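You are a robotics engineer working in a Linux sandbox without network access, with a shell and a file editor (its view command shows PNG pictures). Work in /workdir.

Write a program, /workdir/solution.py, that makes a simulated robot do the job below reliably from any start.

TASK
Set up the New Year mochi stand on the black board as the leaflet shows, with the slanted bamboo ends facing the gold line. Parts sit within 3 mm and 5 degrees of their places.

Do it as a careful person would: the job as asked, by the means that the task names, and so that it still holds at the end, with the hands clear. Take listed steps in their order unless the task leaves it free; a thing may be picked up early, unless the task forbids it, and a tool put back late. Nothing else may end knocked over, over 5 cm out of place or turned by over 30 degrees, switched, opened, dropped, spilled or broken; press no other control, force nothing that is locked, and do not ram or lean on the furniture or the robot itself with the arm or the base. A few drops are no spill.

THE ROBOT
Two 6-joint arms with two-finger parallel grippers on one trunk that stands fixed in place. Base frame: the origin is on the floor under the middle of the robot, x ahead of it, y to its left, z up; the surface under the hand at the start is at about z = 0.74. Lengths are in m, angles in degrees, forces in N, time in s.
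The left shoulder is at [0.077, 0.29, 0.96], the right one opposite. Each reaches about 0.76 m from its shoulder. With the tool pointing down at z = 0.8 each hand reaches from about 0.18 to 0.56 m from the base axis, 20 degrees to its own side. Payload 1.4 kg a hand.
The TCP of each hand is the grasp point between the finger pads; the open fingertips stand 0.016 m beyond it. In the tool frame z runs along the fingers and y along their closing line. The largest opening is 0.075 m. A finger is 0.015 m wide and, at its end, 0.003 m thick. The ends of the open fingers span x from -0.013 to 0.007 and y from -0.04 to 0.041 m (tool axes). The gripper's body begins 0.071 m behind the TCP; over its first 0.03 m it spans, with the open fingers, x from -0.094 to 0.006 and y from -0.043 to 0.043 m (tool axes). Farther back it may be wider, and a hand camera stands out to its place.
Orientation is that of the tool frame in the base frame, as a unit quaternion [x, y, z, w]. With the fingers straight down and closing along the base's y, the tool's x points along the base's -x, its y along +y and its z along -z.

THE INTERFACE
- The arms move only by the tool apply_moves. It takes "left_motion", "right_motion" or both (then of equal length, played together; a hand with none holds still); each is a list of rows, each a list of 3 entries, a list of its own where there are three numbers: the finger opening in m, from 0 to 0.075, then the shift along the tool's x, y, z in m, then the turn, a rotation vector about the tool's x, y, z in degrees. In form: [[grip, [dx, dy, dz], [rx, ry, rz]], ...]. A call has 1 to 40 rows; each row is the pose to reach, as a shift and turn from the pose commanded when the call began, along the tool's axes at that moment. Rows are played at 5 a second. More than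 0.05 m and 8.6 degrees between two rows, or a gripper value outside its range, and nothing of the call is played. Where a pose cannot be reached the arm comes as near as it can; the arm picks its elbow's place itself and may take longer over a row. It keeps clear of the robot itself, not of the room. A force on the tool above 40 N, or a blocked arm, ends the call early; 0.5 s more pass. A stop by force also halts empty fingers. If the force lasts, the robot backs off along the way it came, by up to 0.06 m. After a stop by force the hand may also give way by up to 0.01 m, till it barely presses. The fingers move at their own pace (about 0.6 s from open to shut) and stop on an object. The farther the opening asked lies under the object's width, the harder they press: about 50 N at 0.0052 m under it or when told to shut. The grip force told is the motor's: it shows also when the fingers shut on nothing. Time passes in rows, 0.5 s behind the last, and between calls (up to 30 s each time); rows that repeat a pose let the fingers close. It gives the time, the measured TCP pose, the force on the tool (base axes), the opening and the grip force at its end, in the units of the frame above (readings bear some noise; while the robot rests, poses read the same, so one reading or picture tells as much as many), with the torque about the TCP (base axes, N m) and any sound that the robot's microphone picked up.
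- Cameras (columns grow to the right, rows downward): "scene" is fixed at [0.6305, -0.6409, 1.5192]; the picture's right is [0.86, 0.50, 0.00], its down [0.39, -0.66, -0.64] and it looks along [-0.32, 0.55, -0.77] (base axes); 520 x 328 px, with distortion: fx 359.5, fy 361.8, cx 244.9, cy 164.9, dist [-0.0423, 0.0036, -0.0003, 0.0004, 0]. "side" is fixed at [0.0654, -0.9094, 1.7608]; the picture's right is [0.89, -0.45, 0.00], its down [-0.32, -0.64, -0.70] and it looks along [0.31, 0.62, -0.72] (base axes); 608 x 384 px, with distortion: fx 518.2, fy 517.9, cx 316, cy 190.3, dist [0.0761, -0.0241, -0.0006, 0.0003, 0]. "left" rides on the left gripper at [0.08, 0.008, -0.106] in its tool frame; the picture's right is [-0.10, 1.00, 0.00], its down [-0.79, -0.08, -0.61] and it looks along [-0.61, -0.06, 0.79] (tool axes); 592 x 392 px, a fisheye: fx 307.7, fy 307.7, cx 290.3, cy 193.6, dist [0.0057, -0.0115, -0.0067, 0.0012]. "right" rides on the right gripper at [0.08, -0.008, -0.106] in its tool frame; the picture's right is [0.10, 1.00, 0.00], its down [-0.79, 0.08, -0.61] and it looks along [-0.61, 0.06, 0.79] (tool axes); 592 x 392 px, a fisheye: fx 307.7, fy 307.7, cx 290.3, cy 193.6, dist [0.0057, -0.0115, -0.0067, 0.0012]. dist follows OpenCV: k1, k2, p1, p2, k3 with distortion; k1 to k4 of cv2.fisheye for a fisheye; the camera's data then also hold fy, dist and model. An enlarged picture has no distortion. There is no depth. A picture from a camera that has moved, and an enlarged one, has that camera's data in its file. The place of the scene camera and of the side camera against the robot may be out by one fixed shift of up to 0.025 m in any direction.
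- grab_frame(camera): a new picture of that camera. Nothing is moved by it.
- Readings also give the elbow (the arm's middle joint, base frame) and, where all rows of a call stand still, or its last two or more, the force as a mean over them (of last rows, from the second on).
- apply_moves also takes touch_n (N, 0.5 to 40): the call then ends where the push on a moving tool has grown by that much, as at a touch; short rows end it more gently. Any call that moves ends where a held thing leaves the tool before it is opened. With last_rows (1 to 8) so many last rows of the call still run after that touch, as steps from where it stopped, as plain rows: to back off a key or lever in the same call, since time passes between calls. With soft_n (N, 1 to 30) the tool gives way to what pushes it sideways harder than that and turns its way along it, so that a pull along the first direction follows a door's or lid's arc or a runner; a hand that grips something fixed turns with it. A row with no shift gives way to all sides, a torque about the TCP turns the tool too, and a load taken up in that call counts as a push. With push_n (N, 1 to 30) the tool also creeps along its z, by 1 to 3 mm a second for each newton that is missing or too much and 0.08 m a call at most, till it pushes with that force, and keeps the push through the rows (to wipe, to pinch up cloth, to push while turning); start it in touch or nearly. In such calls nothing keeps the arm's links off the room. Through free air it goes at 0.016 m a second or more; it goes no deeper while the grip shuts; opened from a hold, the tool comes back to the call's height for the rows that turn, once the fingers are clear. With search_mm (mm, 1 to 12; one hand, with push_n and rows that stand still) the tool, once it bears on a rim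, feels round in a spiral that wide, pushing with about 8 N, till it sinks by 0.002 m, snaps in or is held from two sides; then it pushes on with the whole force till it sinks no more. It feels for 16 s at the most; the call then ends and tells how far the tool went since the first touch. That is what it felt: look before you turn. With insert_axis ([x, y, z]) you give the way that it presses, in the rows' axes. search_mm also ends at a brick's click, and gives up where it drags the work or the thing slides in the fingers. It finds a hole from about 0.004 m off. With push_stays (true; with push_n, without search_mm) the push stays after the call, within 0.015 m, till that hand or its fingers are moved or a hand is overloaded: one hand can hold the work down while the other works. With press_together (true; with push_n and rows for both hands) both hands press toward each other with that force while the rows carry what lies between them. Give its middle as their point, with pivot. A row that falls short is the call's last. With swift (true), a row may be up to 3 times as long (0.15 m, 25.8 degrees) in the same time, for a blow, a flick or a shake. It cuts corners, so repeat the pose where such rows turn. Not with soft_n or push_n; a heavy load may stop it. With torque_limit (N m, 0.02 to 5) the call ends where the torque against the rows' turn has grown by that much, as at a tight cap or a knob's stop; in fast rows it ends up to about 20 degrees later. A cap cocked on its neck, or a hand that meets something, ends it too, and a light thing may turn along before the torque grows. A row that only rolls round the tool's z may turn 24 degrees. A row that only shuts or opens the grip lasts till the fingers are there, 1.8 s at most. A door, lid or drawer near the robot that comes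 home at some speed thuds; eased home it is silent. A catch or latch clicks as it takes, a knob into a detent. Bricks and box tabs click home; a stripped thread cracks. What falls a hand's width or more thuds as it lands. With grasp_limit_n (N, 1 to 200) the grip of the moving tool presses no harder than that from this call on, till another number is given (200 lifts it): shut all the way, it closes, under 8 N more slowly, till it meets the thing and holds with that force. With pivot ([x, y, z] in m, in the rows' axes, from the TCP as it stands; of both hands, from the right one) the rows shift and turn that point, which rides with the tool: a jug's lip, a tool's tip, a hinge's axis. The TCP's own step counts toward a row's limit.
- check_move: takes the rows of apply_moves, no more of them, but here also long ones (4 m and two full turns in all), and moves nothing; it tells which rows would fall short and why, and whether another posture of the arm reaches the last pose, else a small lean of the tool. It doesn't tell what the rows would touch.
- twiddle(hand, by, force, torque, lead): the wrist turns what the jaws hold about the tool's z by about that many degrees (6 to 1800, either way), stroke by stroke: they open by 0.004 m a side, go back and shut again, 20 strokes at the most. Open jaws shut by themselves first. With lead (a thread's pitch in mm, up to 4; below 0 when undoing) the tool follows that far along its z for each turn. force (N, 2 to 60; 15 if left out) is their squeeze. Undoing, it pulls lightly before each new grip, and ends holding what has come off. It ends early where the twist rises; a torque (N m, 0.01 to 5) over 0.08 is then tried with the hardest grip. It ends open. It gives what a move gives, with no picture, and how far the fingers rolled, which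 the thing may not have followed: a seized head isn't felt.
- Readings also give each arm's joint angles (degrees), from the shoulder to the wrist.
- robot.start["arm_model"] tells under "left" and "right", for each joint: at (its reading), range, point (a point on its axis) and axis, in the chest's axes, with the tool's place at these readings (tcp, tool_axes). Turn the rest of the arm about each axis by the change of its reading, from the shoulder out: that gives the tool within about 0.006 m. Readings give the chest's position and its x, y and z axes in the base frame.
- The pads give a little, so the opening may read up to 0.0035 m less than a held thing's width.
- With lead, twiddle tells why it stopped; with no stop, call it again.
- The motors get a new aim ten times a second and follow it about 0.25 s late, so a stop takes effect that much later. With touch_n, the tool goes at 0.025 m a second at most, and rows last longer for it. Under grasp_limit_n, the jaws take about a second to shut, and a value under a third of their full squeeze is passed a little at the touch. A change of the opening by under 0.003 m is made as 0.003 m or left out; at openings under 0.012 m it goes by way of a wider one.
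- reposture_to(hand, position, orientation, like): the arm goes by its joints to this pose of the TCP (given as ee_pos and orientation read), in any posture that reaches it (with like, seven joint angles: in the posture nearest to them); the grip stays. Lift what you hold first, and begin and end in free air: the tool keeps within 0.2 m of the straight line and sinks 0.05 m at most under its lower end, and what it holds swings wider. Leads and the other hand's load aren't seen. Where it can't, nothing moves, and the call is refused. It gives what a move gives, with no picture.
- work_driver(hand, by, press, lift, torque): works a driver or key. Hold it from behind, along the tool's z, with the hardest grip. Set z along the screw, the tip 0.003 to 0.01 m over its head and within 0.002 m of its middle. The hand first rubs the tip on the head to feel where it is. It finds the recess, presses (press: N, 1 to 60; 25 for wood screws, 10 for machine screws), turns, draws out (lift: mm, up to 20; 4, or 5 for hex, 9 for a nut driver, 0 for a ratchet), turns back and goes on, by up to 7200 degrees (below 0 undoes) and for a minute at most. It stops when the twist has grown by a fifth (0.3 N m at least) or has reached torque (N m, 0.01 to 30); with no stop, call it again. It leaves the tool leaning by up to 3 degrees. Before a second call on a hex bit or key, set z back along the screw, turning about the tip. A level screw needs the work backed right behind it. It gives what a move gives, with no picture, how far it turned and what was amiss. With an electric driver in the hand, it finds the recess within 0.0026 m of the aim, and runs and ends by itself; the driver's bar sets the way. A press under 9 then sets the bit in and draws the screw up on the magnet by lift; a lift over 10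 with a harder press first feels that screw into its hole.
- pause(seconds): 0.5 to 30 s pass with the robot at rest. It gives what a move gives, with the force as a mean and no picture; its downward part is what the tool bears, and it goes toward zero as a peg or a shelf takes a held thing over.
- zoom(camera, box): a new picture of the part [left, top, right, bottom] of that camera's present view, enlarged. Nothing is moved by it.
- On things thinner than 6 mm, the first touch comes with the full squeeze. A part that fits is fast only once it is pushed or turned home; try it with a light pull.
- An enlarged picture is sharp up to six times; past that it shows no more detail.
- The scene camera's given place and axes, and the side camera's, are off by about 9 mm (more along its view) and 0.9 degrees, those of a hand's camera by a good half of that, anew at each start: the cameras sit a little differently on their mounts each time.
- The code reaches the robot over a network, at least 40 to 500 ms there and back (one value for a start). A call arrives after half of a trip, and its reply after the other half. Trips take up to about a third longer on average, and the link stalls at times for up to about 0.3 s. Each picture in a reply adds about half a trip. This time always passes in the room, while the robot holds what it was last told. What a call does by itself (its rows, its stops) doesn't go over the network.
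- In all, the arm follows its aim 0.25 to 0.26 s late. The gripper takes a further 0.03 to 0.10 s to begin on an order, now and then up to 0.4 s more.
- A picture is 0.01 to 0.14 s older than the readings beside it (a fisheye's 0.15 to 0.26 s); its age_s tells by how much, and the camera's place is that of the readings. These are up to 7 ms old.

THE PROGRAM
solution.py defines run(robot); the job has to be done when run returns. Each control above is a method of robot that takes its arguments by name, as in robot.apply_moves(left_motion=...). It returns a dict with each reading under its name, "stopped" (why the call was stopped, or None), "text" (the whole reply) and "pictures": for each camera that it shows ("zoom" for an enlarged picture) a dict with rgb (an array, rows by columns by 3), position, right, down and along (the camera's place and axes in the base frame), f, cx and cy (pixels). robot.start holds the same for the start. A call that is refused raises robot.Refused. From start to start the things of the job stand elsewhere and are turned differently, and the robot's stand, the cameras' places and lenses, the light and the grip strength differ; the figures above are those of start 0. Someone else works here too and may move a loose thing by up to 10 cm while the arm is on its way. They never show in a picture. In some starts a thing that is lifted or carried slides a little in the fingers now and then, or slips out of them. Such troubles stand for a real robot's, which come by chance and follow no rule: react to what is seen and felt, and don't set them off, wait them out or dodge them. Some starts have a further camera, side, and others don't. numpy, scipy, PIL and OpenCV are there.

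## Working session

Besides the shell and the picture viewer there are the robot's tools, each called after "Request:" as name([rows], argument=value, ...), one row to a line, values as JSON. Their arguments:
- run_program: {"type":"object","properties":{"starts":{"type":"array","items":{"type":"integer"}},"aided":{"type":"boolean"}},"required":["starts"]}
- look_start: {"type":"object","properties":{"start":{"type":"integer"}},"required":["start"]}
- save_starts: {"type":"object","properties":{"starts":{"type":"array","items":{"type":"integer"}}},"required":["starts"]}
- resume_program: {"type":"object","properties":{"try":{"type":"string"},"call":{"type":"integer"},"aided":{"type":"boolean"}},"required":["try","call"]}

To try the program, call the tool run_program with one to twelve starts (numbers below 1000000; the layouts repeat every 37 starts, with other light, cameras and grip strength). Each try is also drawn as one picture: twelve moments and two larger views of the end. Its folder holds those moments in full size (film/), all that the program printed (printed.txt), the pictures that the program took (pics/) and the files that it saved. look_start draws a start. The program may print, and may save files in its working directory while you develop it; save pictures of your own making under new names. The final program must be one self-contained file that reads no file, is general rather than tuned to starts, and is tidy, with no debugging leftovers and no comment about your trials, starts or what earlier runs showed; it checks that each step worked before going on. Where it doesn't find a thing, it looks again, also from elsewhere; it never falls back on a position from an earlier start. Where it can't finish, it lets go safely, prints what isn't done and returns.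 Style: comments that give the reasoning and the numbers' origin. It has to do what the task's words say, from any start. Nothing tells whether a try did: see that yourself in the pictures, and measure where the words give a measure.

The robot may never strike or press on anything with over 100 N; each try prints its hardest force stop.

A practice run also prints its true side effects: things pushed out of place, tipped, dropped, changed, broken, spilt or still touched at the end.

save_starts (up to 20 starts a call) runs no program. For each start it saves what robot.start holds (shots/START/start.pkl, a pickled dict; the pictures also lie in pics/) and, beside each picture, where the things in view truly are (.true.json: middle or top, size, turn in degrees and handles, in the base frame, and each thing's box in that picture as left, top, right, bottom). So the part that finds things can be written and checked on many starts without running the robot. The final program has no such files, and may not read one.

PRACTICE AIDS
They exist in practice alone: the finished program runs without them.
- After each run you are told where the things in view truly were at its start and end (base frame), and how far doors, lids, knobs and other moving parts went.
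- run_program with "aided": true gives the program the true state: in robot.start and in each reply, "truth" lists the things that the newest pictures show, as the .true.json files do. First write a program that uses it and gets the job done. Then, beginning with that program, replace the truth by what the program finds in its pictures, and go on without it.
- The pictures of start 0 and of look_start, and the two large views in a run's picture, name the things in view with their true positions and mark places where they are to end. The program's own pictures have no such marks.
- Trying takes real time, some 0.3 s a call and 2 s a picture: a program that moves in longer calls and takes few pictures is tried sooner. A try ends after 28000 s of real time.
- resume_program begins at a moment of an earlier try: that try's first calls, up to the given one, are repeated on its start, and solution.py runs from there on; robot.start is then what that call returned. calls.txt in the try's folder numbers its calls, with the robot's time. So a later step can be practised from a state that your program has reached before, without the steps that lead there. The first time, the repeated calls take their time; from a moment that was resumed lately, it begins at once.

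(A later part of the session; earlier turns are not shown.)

```bash
cd /workdir && cat src/90_job.py
```

```text
# ---------------------------------------------------------------- the job

# Poses of the tool as (ahead, outward, height, heading inward, lean), well above all that stands on the table.
PARK = 0.22, 0.52, 0.99, -50, 0
TOURS = ([(0.30, 0.44, 0.99, -10, 5), (0.36, 0.38, 1.0, 0, 27), (0.36, 0.12, 1.0, 15, 27), (0.31, 0.16, 0.99, 10, 5)],
         [(0.26, 0.30, 0.98, 25, -5), (0.38, 0.24, 1.02, -30, 25), (0.38, 0.42, 1.02, 35, 25), (0.27, 0.05, 0.98, -15, 0)])
LET_GO = 3 * MM  # over its place, for a part that needs no pushing in: the arm's corrections must not drag it


def lookout(arm, ahead, outward, height, heading, lean):
    R = turn(2, arm.kin.sign * heading * DEG) @ turn(1, -lean * DEG) @ FINGERS_DOWN
    return pose(R, (ahead, -arm.kin.sign * outward, height))


def tolerances(x, y, z, degrees):
    return np.array([x * MM, y * MM, z * MM] + [degrees * DEG] * 3)


class Job:
    def __init__(self, robot):
        self.arms = [Arm(robot, side) for side in ("left", "right")]
        self.scene = Scene(self.arms)
        self.eyes = Eyes(robot, self.scene)
        self.troubles = Trouble, robot.Refused
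        self.setbacks = 0  # since a part was last taken up

    # Getting about

    def move(self, arm, motion, *arguments):
        """Runs a motion. A soft load that settles in the grip is taken for a lost one; if it is still there, the motion goes on."""
        for _ in range(3):
            stopped = motion(*arguments)
            self.scene.carry_loads()
            if stopped and "left the tool" in stopped:
                arm.await_fingers()
            for hand in self.arms:
                if hand.load and not hand.feels_load():
                    raise Lost(hand.load, "has slipped out of the fingers")
                if hand.load and abs(hand.width - hand.closed_to) > 5 * MM:
                    self.find_load(hand)
                    raise Trouble(f"the {hand.load.name} has slid far in the fingers")
            if not stopped:
                return
            if "left the tool" not in stopped:
                break
        raise Trouble(f"the {arm.side} arm: {stopped}")

    def go(self, arm, *tools):
        """Goes to the first of these poses to which there is a clear way."""
        def travel():
            way = next(filter(None, (self.scene.way(arm, arm.joints_for(T)) for T in tools)), None)
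            return arm.travel(*way) if way else "no clear way"

        if arm.astray:
            arm.reposture(arm.tool())
        arm.drift = np.eye(4)
        self.move(arm, travel)

    def go_to_look(self, arm, *tools):
        arm.grip = arm.grip if arm.load else OPEN
        self.go(arm, *tools)

    def go_to_best(self, arm, viewpoints):
        self.go_to_look(arm, *(T for _, T in sorted(viewpoints, key=lambda viewpoint: viewpoint[0])[:10]))

    def park(self, arm):
        if np.linalg.norm(offset(arm.tool(), lookout(arm, *PARK))[:3]) > 0.03:
            self.go(arm, lookout(arm, *PARK))

    # Looking round

    def tour(self, poses):
        views = []
        for arm in self.arms:
            self.park(arm.other)
            for where in poses:
                self.go_to_look(arm, lookout(arm, *where))
                views.append(self.eyes.whole(arm))
        return views

    def survey(self):
        """Looks over the table for all that isn't known; if something stays hidden, from other places too."""
        scene, views = self.scene, []
        for poses in TOURS:
            views += self.tour(poses)
            if scene.board.pose is None and not self.eyes.calibrate(views):
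                continue
            if scene.leaflet.pose is None:
                self.eyes.find_leaflet(views, poses is TOURS[-1])
            # The plainest colours first: what is known can't be taken for something else.
            for part in sorted(scene.parts, key=lambda part: part.patch.colour is IS_DARK):
                found = part.pose is None and self.eyes.find(part, views)
                if found:
                    self.note(part, found.pose)
            if all(thing.pose is not None for thing in (scene.leaflet, *scene.parts)):
                return
        for thing in scene.board, scene.due():
            if thing.pose is None:
                self.setbacks += 2
                raise Trouble(f"the {thing.name} is nowhere to be seen")

    def note(self, part, T):
        hand = self.scene.hand_with(part)
        # The fan's faces look alike. Its front is taken to be the upper one where it lies, the nearer one where it stands.
        if part is self.scene.fan and (T[2, 0] > 0.9 or not hand and lean_of(T) < 15 * DEG and T[0, 0] < 0):
            T = T @ standing(0, 0, 0, np.pi)
        part.pose, part.lost = T, False
        if hand:
            hand.hold = inv(hand.tool()) @ T
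        elif part is self.scene.fan and lean_of(T) < 15 * DEG and not self.scene.on_board(part):
            self.scene.holder.pose = standing(*T[:2, 3], TABLE_Z, yaw_of(T))

    def find_again(self, part):
        """Looks from above, with one hand and then the other, round the place where a lost part was last."""
        last = apply(part.pose, part.middle)
        part.pose = None
        for arm in sorted(self.arms, key=lambda arm: arm.kin.sign * last[1]):
            self.park(arm.other)
            places = self.scene.viewpoints(arm, np.array([[*last[:2], BOARD_Z]]), 0.36)
            places = [(cost + lean_of(-T), T) for cost, T in places if T[2, 3] > 0.95]
            if places:
                self.go_to_best(arm, places)
                view = self.eyes.whole(arm)
                found = self.eyes.find(part, [view], last)
                if found and sureness(found) > GOOD:
                    part.pose, seen = found.pose, None
                    if part.name == "orange":  # only enlarged does its leaf tell which way up it is
                        seen = self.eyes.measure(part, [view], spread(2, 2, 7, 10), part.tumbled(found.pose))
                    return self.note(part, found.pose if seen is None else seen)

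    def watch(self, arm, part):
        """Brings a free hand's camera before a part, and before the face of the fan, whose own hand sees it edge-on."""
        points = apply(part.pose, part.points[::len(part.points) // 24 + 1])
        facing = 3 * part.pose[:3, 0] * (part is self.scene.fan)
        self.go_to_best(arm, [(cost + handicap - abs(unit(points.mean(0) - (T @ arm.seat())[:3, 3]) @ facing), T)
                              for distance, handicap in ((0.23, 0), (0.3, 0), (0.38, 3))
                              for cost, T in self.scene.viewpoints(arm, points, distance, [part])])

    def look(self, arms, part, spread, guesses=None, needs_board=False):
        """Measures a part from where these hands are; over the board, against the board. None if it doesn't show."""
        views = [self.eyes.whole(arm) for arm in arms]
        if self.scene.on_board(part):
            views = [view for view in views if self.eyes.see_board(view)] or ([] if needs_board else views)
        return self.eyes.measure(part, views, spread, guesses and guesses(part.pose)) if views else None

    def see_load(self, arm, watchers):
        """Measures how a hand holds its load, which may have slid down by some 16 mm and tipped between the pads.
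        Tells whether it was seen."""
        part, tool, known = arm.load, arm.tool(), arm.hold
        pads, tips = pose(np.c_[np.cross(tool[:3, 1], UP), tool[:3, 1], UP], apply(tool, FINGERTIPS * 2 / 3)), [0]
        if part is self.scene.fan:  # it lies flat between the pads, but may swing about them
            likely, tips = spread_about(tool @ arm.hold, pads, (2, 1.5, 3), (1.5, 3, 0.7)), [0, -7, 7]
        elif part.sink:  # a posy's stalks are in the hand's shadow, so it keeps its heading
            likely = spread(2, 3, 3, 0.7 if part.turns == 1 else 3)
        else:
            arm.hold = arm.first_hold
            likely = spread_about(tool @ arm.hold, pads, (1.2, 0.5, 2.5), (4, 3, 3 if part.turns == 1 else 1))
        if part.soft:
            narrowing = (arm.width + 2 * MM) / np.ptp(part.box[:, 0])  # the pads give by 2 mm
            part.shape = squashed(part.free_shape, inv(arm.hold)[:3, 1], narrowing)
        slides = np.array([pads @ pose(turn(1, tip * DEG), -drop * MM * UP) @ inv(pads) for drop in (0, 8, 16) for tip in tips])
        seen = self.look(watchers, part, likely, lambda T: slides @ T, needs_board=arm in watchers)
        if seen is not None and not part.sink and watchers == [arm]:
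            # A round outline tells its direction well but not its distance; that follows from its sliding only downward.
            middle, expected = apply(seen, part.middle), apply(arm.tool() @ arm.first_hold, part.middle)
            sight = middle - (arm.tool() @ arm.seat())[:3, 3]
            seen = shifted(seen, sight * ((expected - middle)[:2] @ sight[:2]) / (sight[:2] @ sight[:2]))
        self.note(part, arm.tool() @ known if seen is None else seen)
        return seen is not None

    def find_load(self, arm):
        """Measures a load that the fingers have caught by a thinner piece, as a posy by its stalks, turning it."""
        part = arm.load
        guesses = [shifted(part.pose, -drop * MM * UP) @ standing(0, 0, 0, yaw * DEG)
                   for drop in (30, 15, 45, 60) for yaw in (0, -25, 25)]
        seen = self.look([arm], part, spread(3, 5, 4, 15), lambda _: guesses)
        self.note(part, guesses[0] if seen is None else seen)
        arm.closed_to, arm.first_hold = arm.width, arm.hold

    # Taking

    def close_in(self, part, move, trusting=False):
        """Brings an open hand round a part, with a look before and after. Tells whether the part was as expected."""
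        arm, planned, is_fan = move.arm, part.pose, part is self.scene.fan
        arm.grip = opening_for(move.width)
        self.go(arm, stand_off(part, part.pose, part.pose @ move.grip))
        # From afar, the heading of a posy or of the orange is easily mistaken; edge-on, the fan's can't be bettered.
        yaws = range(0, 360, 30) if part.turns == 1 and not is_fan else [0]
        lean = 0.7 if lean_of(planned) < 4 * DEG else 5
        seen = self.look([arm], part, spread(3, 2, lean, 1.5 if is_fan else 10),
                         lambda T: [T @ standing(0, 0, 0, yaw * DEG) for yaw in yaws])
        if seen is not None:
            self.note(part, seen)
        elif self.scene.hand_with(part) or is_fan and self.scene.in_slot(planned) and not self.setbacks:
            trusting = True  # seen a moment ago; edge-on, it may not stand out
        else:
            raise Lost(part, "isn't where it was")
        if not near(part.pose, planned, 8, 8):
            return False
        self.move(arm, arm.approach, part.pose @ move.grip)
        seen = self.look([arm], part, spread(1.5, 1.5, 0.7, 1))
        if seen is not None and near(seen, part.pose, 5, 8):
            self.note(part, seen)
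        elif not trusting:
            self.back_off(arm, part)
            return False
        return True

    def back_off(self, arm, part):
        self.move(arm, arm.line, stand_off(part, part.pose, arm.tool()), 0.05)

    def close_softly(self, arm, width, squeeze):
        """A mochi gives by 2 mm for each newton, and the fingers go on in steps of 3 mm whenever they feel well under their
        limit. So they close in one call, which lasts till they rest, and then get the lowest limit, which keeps them there."""
        for attempt in range(3):
            arm.set_grip(width + 5 * MM, grasp_limit_n=squeeze)
            if attempt:  # they have stalled early, with their tips rubbing on what is below
                self.move(arm, arm.line, shifted(arm.tool(), 1.5 * MM * UP), 0.004)
            arm.set_grip(0, 10)
            if arm.width < width - 2.5 * MM:
                break
        arm.set_grip(0, 1, grasp_limit_n=1)

    def grasp(self, part, move):
        arm = move.arm
        arm.settle(part.pose @ move.grip, FINGERTIPS, tolerances(2.5, 2.5, 1.7, 4), 2)
        if part.soft:
            self.close_softly(arm, move.width, part.squeeze)
        else:
            arm.set_grip(0, 10 if part.squeeze < 8 else 3, grasp_limit_n=part.squeeze)  # under 8 N they close slowly
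        if not (arm.feels_load() and 0.7 * move.width - 2 * MM < arm.width < move.width + 4 * MM):
            width = arm.width
            arm.set_grip(opening_for(move.width))
            self.back_off(arm, part)
            raise Trouble(f"the fingers closed to {width / MM:.0f} mm on the {part.name}")
        # The fingers centre the part between them, and lay the fan flat.
        hold = inv(arm.tool()) @ part.pose
        if part is self.scene.fan:
            hold = pose(rotm(np.cross((hold @ move.grip)[:3, 1], (0, 1, 0)))) @ hold
        arm.hold = arm.first_hold = shifted(hold, (0, -(hold @ move.grip)[1, 3], 0))
        arm.load, arm.span, arm.closed_to = part, move.width, arm.width
        part.done, part.miss, self.setbacks = False, np.inf, 0

    def lift(self, arm):
        """A fan that leans jams in its slot and would take the board along, so it is stood up and tried with a short pull."""
        part, start, height = arm.load, arm.tool(), 0.03
        if part is self.scene.fan and self.scene.in_slot(part.pose):
            upright = standing(*part.pose[:3, 3], yaw_of(part.pose)) @ inv(arm.hold)
            for T in upright, shifted(upright, 14 * MM * UP):
                self.move(arm, arm.line, T, 0.012)
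            if (arm.tool() - start)[2, 3] < 6 * MM:
                self.move(arm, arm.line, upright, 0.012)
                self.release(arm)
                raise Trouble("the fan jams in its slot")
        elif part is self.scene.fan:
            height = 0.045
        self.move(arm, arm.line, shifted(arm.tool(), height * UP), 0.04)

    def take(self, part, direct):
        """Lifts a part; returns the move planned for it."""
        for attempt in range(5):
            move = self.scene.plan(part, direct)
            arm = move.arm
            self.park(arm.other)
            try:
                if self.close_in(part, move, trusting=attempt >= 2):  # from the grip, the hand may hide too much of it
                    self.grasp(part, move)
                    self.lift(arm)
                    return move
            except self.troubles:
                part.doubt(arm, move.grip)
                raise
        raise Lost(part, "is seen somewhere else each time")

    # Putting

    def deliver(self, part, move, direct):
        """Carries a held part to the move's goal and leaves it there. One that has slid may need a new plan."""
        for _ in range(5):
            arm = move.arm
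            self.park(arm.other)
            self.go(arm, *self.stagings(move))
            watchers = [arm]
            if part is self.scene.fan or not self.see_load(arm, watchers):
                self.watch(arm.other, part)
                watchers = [arm.other] if move.taker else [arm, arm.other]
                if not self.see_load(arm, watchers) and (move.sink or move.taker):
                    if part is self.scene.parts[0]:  # while the board is bare, it may have been moved
                        self.scene.board.pose = None
                    raise Trouble(f"the {part.name} or its place doesn't show as it should")
            if not near(inv(arm.hold), move.grip, 7, 6):
                move = self.scene.plan(part, direct)
            elif move.taker:
                self.hand_over(part, move)
                move = self.scene.plan(part)
            else:
                self.put(part, move, watchers)
                return self.check(part, watchers)
        raise Trouble(f"the {part.name} doesn't get to its place")

    def stagings(self, move):
        """Poses of the tool for the end of a carry, the best first. The fan's slot is only 12 mm from the dish,
        too near for a fast arm, so the fan stops farther back or, if that is too far for the arm, higher up."""
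        arm, hover = move.arm, 0 if move.taker else move.sink + HOVER
        shifts = [(0.012, 0, hover), (0, 0, hover + 0.07)] if arm.load is self.scene.fan and move.sink else []
        tools = [shifted(move.goal, shift) @ inv(arm.hold) for shift in shifts + [(0, 0, hover)]]
        tools = [T for T in tools if arm.room(arm.joints_for(T)) > 0]
        return sorted(tools, key=lambda T: -min(arm.room(arm.joints_for(T)), 14 * DEG))

    def hand_over(self, part, move):
        if not any(self.close_in(part, move.taker, trusting) for trusting in (False, True)):
            raise Trouble(f"the other hand doesn't get to the {part.name}")
        self.grasp(part, move.taker)
        self.release(move.arm)

    def put(self, part, move, watchers):
        """Lowers a held part onto or into the move's goal, and lets go once it is there."""
        arm, sink, board = move.arm, move.sink, self.scene.board
        place = inv(board.pose) @ move.goal
        across = 0.7 if sink or self.scene.on_board(part) else 5
        tolerance = tolerances(across, across, 3 if sink else 1.7, 2)

        def goal(height):
            return shifted(board.pose @ place, height * UP)

        def tool(height):
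            return goal(height) @ inv(arm.hold)

        def miss(height):
            return offset(arm.tool() @ arm.hold, goal(height))

        def press_in(T, depth, enough):
            self.move(arm, arm.press, T, depth)
            for _ in range(2):
                if miss(0)[2] > enough:
                    self.move(arm, arm.stir, tool(miss(0)[2]))
            return miss(0)[2] <= enough

        for leeway in 2, 2, 3, 5:
            for _ in range(2):
                if not near(arm.tool(), tool(sink + HOVER), 5, 4):
                    self.move(arm, arm.line, tool(sink + HOVER), 0.03)
                    self.see_load(arm, watchers)
            if sink:
                self.move(arm, arm.approach, tool(sink + 6 * MM))
                if part is not self.scene.fan:
                    if miss(sink)[2] > MM:
                        arm.settle(tool(max(miss(0)[2], sink + 3 * MM)), arm.hold[:3, 3], tolerance, 4)
                    press_in(tool(0), 4 * MM, 1.6 * MM)
                # The fan's foot is so far from the wrist that corrections only add scatter. It enters without force, in case
                # it has missed, and goes home along the slot's far wall, which keeps it from falling that way when let go.
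                elif press_in(tool(sink - 8 * MM), 0, sink - 5.5 * MM):
                    press_in(shifted(tool(0), (3 * MM, 0, 0)), 4 * MM, 1.6 * MM)
                felt = miss(0)[2]
                self.see_load(arm, watchers)
                # The ledges in the mouths hold a part 4 mm up or more.
                arrived = max(felt, miss(0)[2]) < 2.6 * MM and np.linalg.norm(miss(0)[:2]) < 6 * MM
            else:
                self.move(arm, arm.approach, tool(LET_GO + MM))
                if miss(LET_GO)[2] > 8 * MM and not self.scene.on_board(part):  # it hangs lower than thought, and has landed
                    return self.release(arm, shifted(part.pose, -miss(0)[2] * UP))
                arm.settle(tool(LET_GO), arm.hold[:3, 3], tolerance, 4)
                arrived = np.all(np.abs(miss(LET_GO)) < leeway * tolerance)
            if arrived:
                return self.release(arm, goal(0))
        self.move(arm, arm.line, tool(sink + HOVER), 0.03)
        raise Trouble(f"the {part.name} won't go into its place")

    def release(self, arm, T=None):
        part, arm.load = arm.load, None
        part.pose, part.shape = part.pose if T is None else T, part.free_shape
        if part.sink:
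            arm.relax()
        arm.set_grip(opening_for(arm.span) + 6 * MM * (part is self.scene.fan), grasp_limit_n=50)  # room for it to lean
        self.back_off(arm, part)

    def steady_fan(self):
        """The slot lets the fan lean forward or back by 3 degrees, which takes its middle 4 mm off; within a degree of
        upright it stands on its foot. A finger pushes it there in short steps, with a look before each."""
        fan, move = self.scene.fan, self.scene.steadying()
        arm, side = move.arm, np.sign(fan.pose[2, 0])
        self.park(arm.other)
        reached = self.close_in(fan, move, trusting=True)
        self.watch(arm.other, fan)
        if reached:
            arm.set_grip(move.width + 7 * MM)
            for _ in range(6):
                lean = side * fan.pose[2, 0]
                if lean < 0.5 * DEG:
                    break
                step = side * min(lean, 1.3 * DEG) * move.grip[2, 3] * fan.pose[:3, 0]
                self.move(arm, arm.line, shifted(arm.tool(), step), 0.005)
                seen = self.look(self.arms, fan, spread(1, 1, 1.5, 1), needs_board=True)
                if seen is None:
                    break
                self.note(fan, seen)
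            arm.set_grip(opening_for(move.width))
            aside = offset(fan.pose @ move.grip, arm.tool())[:3] @ fan.pose[:3, 0]
            self.move(arm, arm.line, shifted(arm.tool(), aside * fan.pose[:3, 0]), 0.01)  # so that no finger rubs on the leaf
            self.back_off(arm, fan)
        self.check(fan, self.arms)

    # Checking

    def check(self, part, watchers):
        """Measures a part that has been let go."""
        seen = self.look(watchers, part, spread(2, 1.5, 1.5, 3), needs_board=True)
        if seen is None:
            self.watch(watchers[0], part)
            seen = self.look(watchers[:1], part, spread(3, 1.5, 3, 5), needs_board=True)
        if seen is None:
            raise Lost(part, "isn't where it was let go")
        self.note(part, seen)
        if self.scene.on_board(part) and part is self.scene.due():
            part.tries, part.miss = part.tries + 1, self.scene.misplacement(part, seen)
            part.done = part.miss < part.allowance()

    def inspect(self):
        """A last look at the stand from both sides, and a closer one at what seems amiss. Tells whether all is in place."""
        scene = self.scene
        points = np.array([apply(part.pose, part.middle) for part in scene.parts])
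        for arm in self.arms:
            self.park(arm)
        for arm in self.arms:
            self.go_to_best(arm, [(cost - 2 * lean_of(-T), T) for cost, T in scene.viewpoints(arm, points, 0.28, scene.parts)
                                  if arm.kin.sign * (scene.board.pose - T @ arm.seat())[1, 3] > 0.12])
        views = [self.eyes.whole(arm) for arm in self.arms]
        for view in views:
            self.eyes.see_board(view)
        sightings = [self.eyes.measure(part, views, spread(2, 1.5, 1.5, 3)) for part in scene.parts]
        for part, seen in zip(scene.parts, sightings):
            if not self.stays(part, seen) and (seen is None or part is not scene.fan):  # the fan's lean shows best from the sides
                arm = self.arms[int(part.pose[1, 3] < 0)]
                self.park(arm.other)
                self.watch(arm, part)
                seen = self.look([arm], part, spread(3, 1.5, 1.5, 5))
            if not self.stays(part, seen):
                if seen is None:
                    raise Lost(part, "is no longer in its place")
                self.note(part, seen)
                part.done, part.miss = False, scene.misplacement(part, seen)
        return scene.due() is None

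    def stays(self, part, seen):
        """Whether a placed part is still in its place. Little shows of one that carries others; they speak for it."""
        covered = self.scene.topmost(part) is not part
        if seen is None:
            return covered
        margin = 1.5 if covered else 0.75 if part is self.scene.fan else 1  # a leaning fan creeps on
        return self.scene.misplacement(part, seen) < max(margin, part.allowance())

    # The whole job

    def advance(self):
        """One step toward the finished stand. Tells whether it is finished."""
        scene, due = self.scene, self.scene.due()
        held = next((arm.load for arm in self.arms if arm.load), None)
        lost = next((part for part in scene.parts if part.lost and part.pose is not None), None)
        if scene.board.pose is None:
            self.survey()
        elif held:
            direct = held is due and self.setbacks < 2
            self.deliver(held, scene.plan(held, direct), direct)
        elif lost:
            self.find_again(lost)
        elif due is None:
            return self.inspect()
        elif due.pose is None:
            self.survey()
        else:
            try:
                self.tend(due)
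            except NoGrip:
                if due.miss >= 3:
                    raise
                due.done, due.tries = True, 9  # it is in its place or close to it, and no hand can better that
        return False

    def tend(self, due):
        """Brings the part that is due toward its place, or first moves what is on it or in the way."""
        scene, part = self.scene, self.scene.topmost(due)
        if due is scene.fan and scene.tipped_in_slot() and due.tries % 4:  # every fourth time it is put in anew
            return self.steady_fan()
        try:
            move = self.take(part, part is due)
        except NoGrip:
            part = scene.hindrance(part)
            move = self.take(part, False)
        self.deliver(part, move, part is due)

    def recover(self, trouble):
        """Takes note of what a trouble tells, and draws the hands away from the table."""
        self.setbacks += 1
        if isinstance(trouble, Lost) and not self.scene.hand_with(trouble.part):
            trouble.part.lost, trouble.part.done, trouble.part.miss = True, False, np.inf
        due = self.scene.due()
        if self.setbacks == 3 and due and due.miss == np.inf and not self.scene.hand_with(due):
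            due.lost, due.pose = True, None  # what was taken for it may only look like it, so the whole table is searched
        for arm in self.arms:
            if arm.load and not arm.feels_load():
                arm.load.lost, arm.load.shape, arm.load = True, arm.load.free_shape, None
            T = shifted(arm.tool(), 0.03 * (UP if arm.load else unit(UP - arm.tool()[:3, 2])))
            if arm.tool()[2, 3] < 0.9 and arm.room(arm.joints_for(T)) > 0:
                arm.line(T, 0.04)

    def set_down(self, arm):
        """Leaves a part that can't be placed where it is safe or, if it can't get there, on whatever is under it."""
        part = arm.load
        with contextlib.suppress(*self.troubles):
            move = self.scene.way_out(part)
            self.go(arm, *self.stagings(move))
            self.put(part, move, [arm])
        if arm.load:
            heights = np.arange(0, 0.3, 2 * MM)
            gaps = distances(apply(part.pose, part.points) - heights[:, None, None] * UP, 0, self.scene.bodies([part]))
            arm.line(shifted(arm.tool(), -heights[np.argmax(gaps.min(1) < 0)] * UP), 0.02)
            self.release(arm)

    def work(self):
        """Does the job, or as much of it as it can, and clears the hands. Returns what isn't done."""
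        finished, reason = False, "too many tries"
        for _ in range(60):
            try:
                finished = self.advance()
            except self.troubles as trouble:
                reason = str(trouble)
                with contextlib.suppress(*self.troubles):
                    self.recover(trouble)
            if finished or self.setbacks > 5:
                break
        for arm in sorted(self.arms, key=lambda arm: arm.load is not None):
            with contextlib.suppress(*self.troubles):
                if arm.load:
                    self.set_down(arm)
                self.park(arm)
        left = [part.name for part in self.scene.parts if not part.done or part.miss >= 1]
        return [f"not in its place: {', '.join(left)}"] * bool(left) + [f"not finished: {reason}"] * (not finished)


def run(robot):
    print("; ".join(Job(robot).work()) or "The mochi stand is set up.")
```

```bash
cd /workdir && cat src/70_planning.py
```

```text
# ---------------------------------------------------------------- clearance, ways and plans

HOVER = 22 * MM      # a part's foot above the mouth of its place; slow descents this long land best
TRAVEL_ROOM = 0.022  # beside a moving arm, which trails its aim and cuts corners
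TRAVEL_SPEED = 25 * DEG
LINK_RADIUS = 0.04
# The controller keeps this far from the axes of the other upper arm, forearm and wrist, as check_move shows.
LINK_GUARDS = 0.14, 0.11, 0.095
TRUNK = [cuboid((-200, 145), (-400, 400), (0, 930)), cuboid((-100, 115), (-100, 100), (930, 1700))]
# Other people's things stand farther along the bench, none within 0.58 m of the board's middle.
NEIGHBOURS = [cuboid((-300, 400), y, (-22, 80)) for y in ((570, 1200), (-1200, -570))]
NEIGHBOURS += [cuboid((80, 400), (540, 1200), (-22, 250))]

# A part's way to a goal with one grip. Sink: how deep it goes in there. Taker: the other hand's move, at a hand-over.
Move = collections.namedtuple("Move", "cost arm grip width goal sink taker", defaults=[None, 0, None])


def cheapest(moves):
    return min([Move(np.inf, None, None, None), *moves], key=lambda move: move.cost)


def hand_bodies(tool, opening):
    """The hand as posed groups of solids, the camera last."""
    fingers = [(tool @ pose(p=(0, side * opening / 2, 0)), finger) for finger, side in zip(FINGERS, (1, -1))]
    return fingers + [(tool, PALM), (tool, CAMERA)]


def link_points(arm, joints):
    """The elbow, the middle of the forearm, and the two joints of the wrist."""
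    points = arm.kin.links(joints)[1]
    return np.stack([points[..., 2, :], points[..., 2:4, :].mean(-2), points[..., 3, :], points[..., 4, :]], -2)


def arm_bodies(arm, joints, opening, radii=LINK_GUARDS):
    ball = lathe([(450, -1000), (1050, -420), (1050, 420), (450, 1000)], sides=8).points
    points = arm.kin.links(joints)[1]
    links = [Solid(np.vstack([radius * ball + points[i], radius * ball + points[i + 1]])) for i, radius in enumerate(radii, 1)]
    return [(np.eye(4), links)] + hand_bodies(arm.tool(joints), opening)


def arm_distances(arm, joints, opening, bodies, load=None):
    """Distances as above for the arm at a stack of joint angles; the load is points in the tool frame."""
    hand, needs = HAND_POINTS + HAND_SIDES * np.reshape(opening, (-1, 1, 1)) / 2, HAND_ROOM
    if load is not None:
        hand, needs = np.vstack([hand[0], load]), np.r_[needs, np.zeros(len(load))]
    points = np.concatenate([apply(arm.tool(joints), hand), link_points(arm, joints)], -2)
    return distances(points, np.r_[needs, np.full(4, LINK_RADIUS)], bodies)


def stand_off(part, T, tool):
    """Where the hand starts toward a grip: halfway between above it and behind it, 25 mm over the part's top."""
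    way = unit(UP - tool[..., :3, 2] - tool[..., :3, 1] * tool[..., 2:3, 1])  # in the plane between the fingers
    rise = apply(T, part.box)[..., 2].max(-1) - tool[..., 2, 3] + 0.016 * np.abs(tool[..., 2, 2]) + 0.025
    return shifted(tool, way * (rise / np.maximum(way[..., 2], 0.3))[..., None])


class Scene:
    """What is known of the bench, and what the arms can do on it."""

    def __init__(self, arms):
        self.arms, self.parts = arms, parts_in_order()
        arms[1].other, arms[0].other = arms
        self.board = Thing("board", board_shape(), Patch(IS_RED, 8, (600, 3500)))
        self.leaflet, self.holder = Thing("leaflet", leaflet_shape()), Thing("fan holder", holder_shape())
        self.fan = next(part for part in self.parts if part.name == "fan")

    def due(self):
        return next((part for part in self.parts if not part.done), None)

    def carry_loads(self):
        for arm in self.arms:
            if arm.load:
                arm.load.pose = arm.tool() @ arm.hold

    def things(self, without=()):
        self.carry_loads()
        return [thing for thing in (self.board, self.leaflet, self.holder, *self.parts)
                if thing.pose is not None and thing not in without]

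    def bodies(self, without=()):
        found = [(thing.pose, thing.shape.solids) for thing in self.things(without)] + [(np.eye(4), TRUNK)]
        if self.board.pose is not None:
            found.append((standing(*self.board.pose[:3, 3]), NEIGHBOURS))
        return found

    def bodies_for(self, arm):
        """All that this arm must keep off, the other arm included, and the points of its own load."""
        other = arm.other
        load = arm.load and apply(arm.hold, arm.load.points)
        return self.bodies([arm.load]) + arm_bodies(other, other.joints(), other.grip), load

    # Ways

    def way(self, arm, goal):
        """The shortest clear way to these joint angles, by way of poses above and behind its ends: its corners
        and its speed. Where no roomy way exists, one with half the room is taken at half the speed."""
        start = arm.joints()
        bodies, load = self.bodies_for(arm)
        ends = np.array([start, goal])
        end_room = arm_distances(arm, ends, arm.grip, bodies, load)
        known = {}

        def clear(a, b, care):
            if (a.tobytes(), b.tobytes()) not in known:
                path = np.linspace(a, b, int(np.abs(b - a).max() / (2 * DEG)) + 2)
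                gone = np.linalg.norm(arm.tool(path)[:, None, :3, 3] - arm.tool(ends)[:, :3, 3], axis=-1)
                known[a.tobytes(), b.tobytes()] = gone[..., None], arm_distances(arm, path, arm.grip, bodies, load)
            gone, room = known[a.tobytes(), b.tobytes()]
            # Near its ends a way may be as tight as they are.
            return np.all(room >= np.minimum((end_room - 2 * MM + 0.2 * care ** 2 * gone).min(1), care * TRAVEL_ROOM))

        def corners(joints):
            T = arm.tool(joints)
            back = unit((arm.kin.base - T[:3, 3]) * (1, 1, 0))
            shifts = np.array([up * UP + b * back for up in (0.03, 0.06, 0.1, 0.15, 0.21) for b in (0, 0.04, 0.09, 0.16)])
            found = arm.joints_for(shifted(T, shifts))
            found[:, 3] = np.minimum(found[:, 3], 80 * DEG)  # high up, the hand has to lean forward
            return [joints, *found[arm.room(found) > 3 * DEG]]

        def length(way):
            return np.linalg.norm(np.diff(way, axis=0) * (1, 1, 1, 0.5, 0.5, 0.3), axis=1).sum()

        ways = sorted(((start, a, b, goal) for a in corners(start) for b in corners(goal)), key=length)
        for care, way in itertools.product((1, 0.5), ways):
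            if clear(*way[:2], care) and clear(*way[2:], care) and clear(*way[1:3], care):
                return np.array(way), care * TRAVEL_SPEED
        return None

    def viewpoints(self, arm, points, distance, without=()):
        """Poses of the tool from which the camera sees these points from that far, clear of its fingers.
        Each has a cost that grows with what is hidden, and as the arm nears a joint's end or a thing."""
        headings, tilts = np.mgrid[-100:101:12.5, -30:51:10].reshape(2, -1) * DEG
        R, seat = turn(2, headings) @ turn(1, -tilts) @ FINGERS_DOWN, arm.seat()
        tools = pose(R, points.mean(0) - R @ apply(seat, distance * unit(np.array([0, -0.25, 1]))))
        joints, (bodies, _) = arm.joints_for(tools), self.bodies_for(arm)
        able = arm.room(joints) > 6 * DEG
        gaps = arm_distances(arm, joints[able], OPEN, bodies).min(-1) if able.any() else []
        other, found = arm.other, []
        screens = self.bodies(without) + arm_bodies(other, other.joints(), other.width, [LINK_RADIUS] * 3)
        for T, q, gap in zip(tools[able], joints[able], gaps):
            if gap > 0.015:
                eye = (T @ seat)[:3, 3]
                hidden = np.any([solid.hides(apply(inv(B), eye), apply(inv(B), points), 0) for B, solids in screens for solid in solids], 0)
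                found.append((3 * hidden.mean() + np.exp(-arm.room(q) / (15 * DEG)) + 40 * (FAR - gap), T))
        return found

    # Plans

    def effort(self, arm, part, T, grips, widths, bodies):
        """How awkward it is to take or leave a part at T with these grips: infinite if impossible, else a sum
        that grows as joints near their ends, as the hand leans, and as it nears something. Without bodies,
        only the joints are judged. T may be a stack."""
        tools = T @ grips
        # The grip is judged a little raised, as the fingertips may brush what the part stands on.
        stations = np.stack([shifted(tools, 3 * MM * UP), stand_off(part, T, tools), shifted(tools, (part.sink + HOVER) * UP)])
        joints = arm.joints_for(stations)
        room = arm.room(joints).min(0)
        cost = 2 * np.exp(-np.maximum(room, 0) / (6 * DEG)) + 0.2 * ((lean_of(-tools) - 15 * DEG) / (45 * DEG)) ** 2
        # An arm that is nearly straight is soft up and down and can hardly correct its reach.
        cost = np.where(room > 2.5 * DEG, cost + 2 * np.exp(-np.maximum(joints[0, ..., 2] - 20 * DEG, 0) / (12 * DEG)), np.inf)
        able = np.isfinite(cost)
        if bodies and able.any():
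            openings = opening_for(np.broadcast_to(widths, able.shape)[able])
            ways = np.stack([joints[0][able], (joints[0][able] + joints[1][able]) / 2, joints[1][able]])
            gaps = arm_distances(arm, ways, openings, bodies).min(0)
            cost[able] += np.where(gaps.min(-1) > 0, np.exp(-np.maximum(gaps, 0) / (5 * MM)).sum(-1), np.inf)
        return cost

    def efforts(self, part, poses, grips, widths):
        """The efforts by pose, arm and grip."""
        bodies = self.bodies([part])
        return np.array([[self.effort(arm, part, T, grips, widths, bodies) for arm in self.arms] for T in poses])

    def free_places(self, part):
        places = self.board.pose @ part.places
        taken = [other.pose[:3, 3] for other in self.parts if other.name == part.name and other is not part and other.pose is not None]
        return np.array([T for T in places if all(np.linalg.norm(T[:3, 3] - p) > 0.03 for p in taken)])

    def drift_below(self, part):
        """How far the part that carries this one in the stack stands off its own place."""
        n = self.parts.index(part)
        return (self.parts[n - 1].pose - self.board.pose)[:3, 3] * (1, 1, 0) if 0 < n < 5 and self.parts[n - 1].done else np.zeros(3)

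    def misplacement(self, part, seen):
        """How far a part seen there is from the nearest of its places, as a share of the 3 mm and 5 degrees allowed.
        In the stack, it has to suit both the board and the part below."""
        if part is self.fan and self.in_slot(seen):  # the slot holds its foot to 0.5 mm and its heading to 4 degrees
            return lean_of(seen) * part.middle[2] / (3 * MM)
        middle = pose(p=part.middle)
        misses = np.array([offset(part.alike(seen, T) @ middle, T @ middle) for T in self.free_places(part)])
        misses[:, 2] /= 2  # heights are measured less well, and only tell whether it has gone home
        misses[:, :3] = max(misses[:, :3], misses[:, :3] - self.drift_below(part), key=np.linalg.norm)
        return np.maximum(np.linalg.norm(misses[:, :3], axis=1) / (3 * MM), np.linalg.norm(misses[:, 3:], axis=1) / (5 * DEG)).min()

    def free_spots(self, part, rest=np.eye(4)):
        """Poses on the table, in front of the board or beside it, where a part can be set down in this way.
        They leave a hand room round the part that is due."""
        board = self.board.pose[:3, 3] * (1, 1, 0)
        spots = board + np.mgrid[-0.17:0.06:0.02, -0.36:0.37:0.02, TABLE_Z:1].reshape(3, -1).T
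        radius = np.linalg.norm(apply(rest, part.points)[:, :2], axis=1).max()
        room = distances(spots[:, None] + 0.015 * UP, radius, self.bodies([part]))[:, 1:].min(1) > 0.018
        room &= spots[:, 0] - radius > board[0] - 0.21
        if self.due() is not part and self.due().pose is not None:
            room &= np.linalg.norm(spots - self.due().pose[:3, 3], axis=1) > 0.15
        return pose(turn(2, np.arange(0, 360, 15) * DEG), spots[room, None]).reshape(-1, 4, 4) @ rest

    def hand_with(self, part):
        return next((arm for arm in self.arms if arm.load is part), None)

    def on_board(self, part):
        """Whether a part is on or over the board. The fan's slot is near the edge, and it is brought there from beyond."""
        foot = apply(inv(self.board.pose), part.pose[:3, 3]) * (1, 1, 0)
        return self.board.shape.solids[0].distance(foot) < (0.025 if part is self.fan else 1e-6)

    def in_holder(self):
        return (self.holder.pose is not None and not self.hand_with(self.fan)
                and near(self.fan.pose, self.holder.pose @ IN_HOLDER, 8, 10))

    def in_slot(self, T):
        return near(T, self.board.pose @ self.fan.places[0], 3, 6)

    def footed(self, T):
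        """Of the fan it is chiefly the leaf that shows. Where a fit has the foot at the depth of the slot but over
        a millimetre beside it, the lean is what is wrong: this pose has the leaf where it was, and the foot in the slot."""
        miss = (self.board.pose @ self.fan.places[0] - T)[:3, 3]
        if abs(miss[2]) > 3 * MM or np.linalg.norm(miss) > 6 * MM:
            return T
        leaf = pose(p=apply(T, LEAF_HEIGHT * UP))
        return leaf @ pose(rotm(np.cross(miss - np.clip(miss, -MM, MM), UP) / LEAF_HEIGHT)) @ inv(leaf) @ T

    def tipped_in_slot(self):
        """Whether the fan is off its place chiefly because it leans forward or back."""
        forward, sideways = np.abs(self.fan.pose[2, :2])
        return self.in_slot(self.fan.pose) and forward > max(sideways, 1 * DEG)

    def topmost(self, part):
        """The highest part that rests on this one, or the part itself."""
        pile = [other for other in self.parts if other.pose is not None and not other.lost
                and np.linalg.norm((other.pose - part.pose)[:2, 3]) < 0.035]
        return max(pile, key=lambda other: apply(other.pose, other.middle)[2])

    def holds(self, part):
        """The grips that a part's next move can begin with: their costs for each arm, their poses, their widths."""
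        hand = self.hand_with(part)
        if hand:
            costs = np.array([[0 if arm is hand else np.inf] for arm in self.arms])
            return costs, inv(hand.hold)[None], np.array([hand.span])
        return self.efforts(part, [part.pose], part.grips, part.widths)[0] + part.doubts, part.grips, part.widths

    def plan(self, part, direct=True):
        """The next move of a part: to its place if one grip serves at both ends, else to a change of grip."""
        places, held = shifted(self.free_places(part), self.drift_below(part) / 2), self.hand_with(part)
        here, grips, widths = self.holds(part)
        there = self.efforts(part, places, grips, widths)
        k, a, g = np.unravel_index(np.argmin(here + there), there.shape)
        moves = [Move(here[a, g] + there[k, a, g], self.arms[a], grips[g], widths[g], places[k], part.sink)] * direct
        firsts = self.easiest(here, grips, widths)
        if cheapest(moves).cost > 4:
            if held:
                there = self.efforts(part, places, part.grips, part.widths)
            seconds = self.easiest(there.min(0) + part.doubts, part.grips, part.widths)
            if part is self.fan:
                moves += self.hand_overs(part, firsts, seconds)
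            else:
                moves += self.relays(part, firsts, self.free_spots(part), seconds)
        if np.isinf(cheapest(moves).cost) and lean_of(part.pose) > 20 * DEG:
            moves = self.rightings(part, firsts)
        if np.isfinite(cheapest(moves).cost):
            return cheapest(moves)
        if held:
            return self.way_out(part)
        raise NoGrip(f"no grip takes the {part.name} toward its place")

    def rightings(self, part, firsts):
        """Moves that stand a fallen part up on the table, or turn it as it lies so that a hand then can."""
        moves = self.relays(part, firsts, self.free_spots(part)) if part is not self.fan else []
        if np.isfinite(cheapest(moves).cost):
            return moves
        tilts = np.arctan2(-part.grips[:, 2, 0], -part.grips[:, 2, 2]) / DEG
        leans = np.where((tilts > 0) & (tilts < (115 if part is self.fan else 55)), lean_of(-part.pose @ part.grips), np.inf)
        seconds = self.easiest(np.array([leans, leans]), part.grips, part.widths)
        return self.relays(part, firsts, self.free_spots(part, part.resting(part.pose[:3, :3])), seconds)

    def hindrance(self, part):
        """A part on the table without which this one could be taken."""
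        loose = [other for other in self.parts if not (other.done or other.pose is None or other in (part, self.fan))]
        for other in sorted(loose, key=lambda other: np.linalg.norm((other.pose - part.pose)[:3, 3]))[:3]:
            T, other.pose = other.pose, None
            try:
                self.plan(part)
                return other
            except NoGrip:
                continue
            finally:
                other.pose = T
        raise NoGrip(f"no grip takes the {part.name} toward its place")

    def way_out(self, part):
        """The move that leaves a held part safely: the fan in its holder, any other on the table."""
        to_holder = part is self.fan and self.holder.pose is not None
        spots = (self.holder.pose @ IN_HOLDER)[None] if to_holder else self.free_spots(part)
        move = cheapest(self.relays(part, self.easiest(*self.holds(part)), spots))
        if np.isinf(move.cost):
            raise NoGrip(f"there is no place to set the {part.name} down")
        return move._replace(sink=HOLDER_DEPTH * to_holder)

    def steadying(self):
        """The best way to have the fingers on both faces of the fan's leaf as it stands in its slot."""
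        costs, grips, widths = self.holds(self.fan)
        move = cheapest(self.easiest(np.where(widths < 5 * MM, costs, np.inf), grips, widths))
        if np.isinf(move.cost):
            raise NoGrip("no hand gets to the fan's leaf")
        return move

    def easiest(self, costs, grips, widths):
        return [Move(costs[a, g], self.arms[a], grips[g], widths[g])
                for a in (0, 1) for g in np.argsort(costs[a])[:12] if np.isfinite(costs[a, g])]

    def costs_at(self, part, moves, spots, bodies=None):
        return np.array([move.cost + self.effort(move.arm, part, spots, move.grip, move.width, bodies) for move in moves])

    def relays(self, part, firsts, spots, seconds=None):
        """The best move with one of the first grips to one of the spots, where one of the second can take over."""
        def costs(spots, bodies):
            onward = 0 if seconds is None else self.costs_at(part, seconds, spots, bodies).min(0)
            return self.costs_at(part, firsts, spots, bodies) + onward

        if not firsts or seconds == [] or not len(spots):
            return []
        # Clearance is slow to work out, so that is done for a sample of the spots that the joints allow.
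        rough = costs(spots, None).min(0)
        order = np.argsort(rough)[:np.isfinite(rough).sum() + 1]
        spots = spots[order[np.unique((np.linspace(0, 0.7, 60) ** 2 * len(order)).astype(int))]]
        total = costs(spots, self.bodies([part]))
        i, k = np.unravel_index(np.argmin(total), total.shape)
        return [firsts[i]._replace(cost=total[i, k] + 1, goal=spots[k])]

    def hand_overs(self, part, firsts, seconds):
        """The fan can't stand by itself, so it goes from hand to hand in the air, low over the table.
        One that is picked up lying is passed leaning, as no hand gets low enough to hold it upright."""
        leans = (0, 25, 50) if not firsts or lean_of(-firsts[0].grip) > 65 * DEG else (0,)
        spots = np.array([standing(x, y, z, yaw * DEG) for x in np.arange(0.36, 0.49, 0.04) for y in np.arange(-0.24, 0.25, 0.06)
                          for z in (0.78, 0.82, 0.86) for yaw in range(-60, 61, 15)])
        spots = np.vstack([spots @ pose(p=FAN_HUB * MM) @ pose(turn(1, lean * DEG)) @ pose(p=-FAN_HUB * MM) for lean in leans])
        bodies = self.bodies([part])
        spots = spots[distances(apply(spots, part.points), 0, bodies).min(1) > 0.035]
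        pairs = [(giver, taker, min(self.passing(part, giver, taker), self.passing(part, taker, giver)))
                 for giver in firsts for taker in seconds if giver.arm is not taker.arm]
        pairs = [(giver._replace(cost=giver.cost + 1 + 4 * np.exp(-gap / (5 * MM))), taker) for giver, taker, gap in pairs if gap > 2 * MM]
        moves = []
        for giver, taker in sorted(pairs, key=lambda pair: pair[0].cost + pair[1].cost)[:12]:
            rough = self.costs_at(part, [giver, taker], spots).sum(0)
            best = spots[np.argsort(rough + 4 * spots[:, 2, 3])[:40]]
            total = self.costs_at(part, [giver, taker], best, bodies).sum(0) + 4 * (best[:, 2, 3] - 0.78)
            for k in np.argsort(total)[:np.isfinite(total).sum()]:
                joints = [move.arm.joints_for(best[k] @ move.grip) for move in (giver, taker)]
                links = distances(link_points(taker.arm, joints[1]), LINK_RADIUS, arm_bodies(giver.arm, joints[0], giver.width))
                if links[1:].min() > 0.015:
                    moves.append(giver._replace(cost=total[k], goal=best[k], taker=taker))
                    break
        return moves

    @staticmethod
    def passing(part, moving, still):
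        """The clearance between an open hand on its way to or from a part and the hand that holds it."""
        away = (stand_off(part, np.eye(4), moving.grip) - moving.grip)[:3, 3]
        tools = np.array([shifted(moving.grip, share * away) for share in (0, 0.15, 0.4)])
        hand = apply(tools, HAND_POINTS + HAND_SIDES * opening_for(moving.width) / 2)
        return distances(hand, HAND_ROOM / 2, hand_bodies(still.grip, still.width))[:, 1:].min()
```

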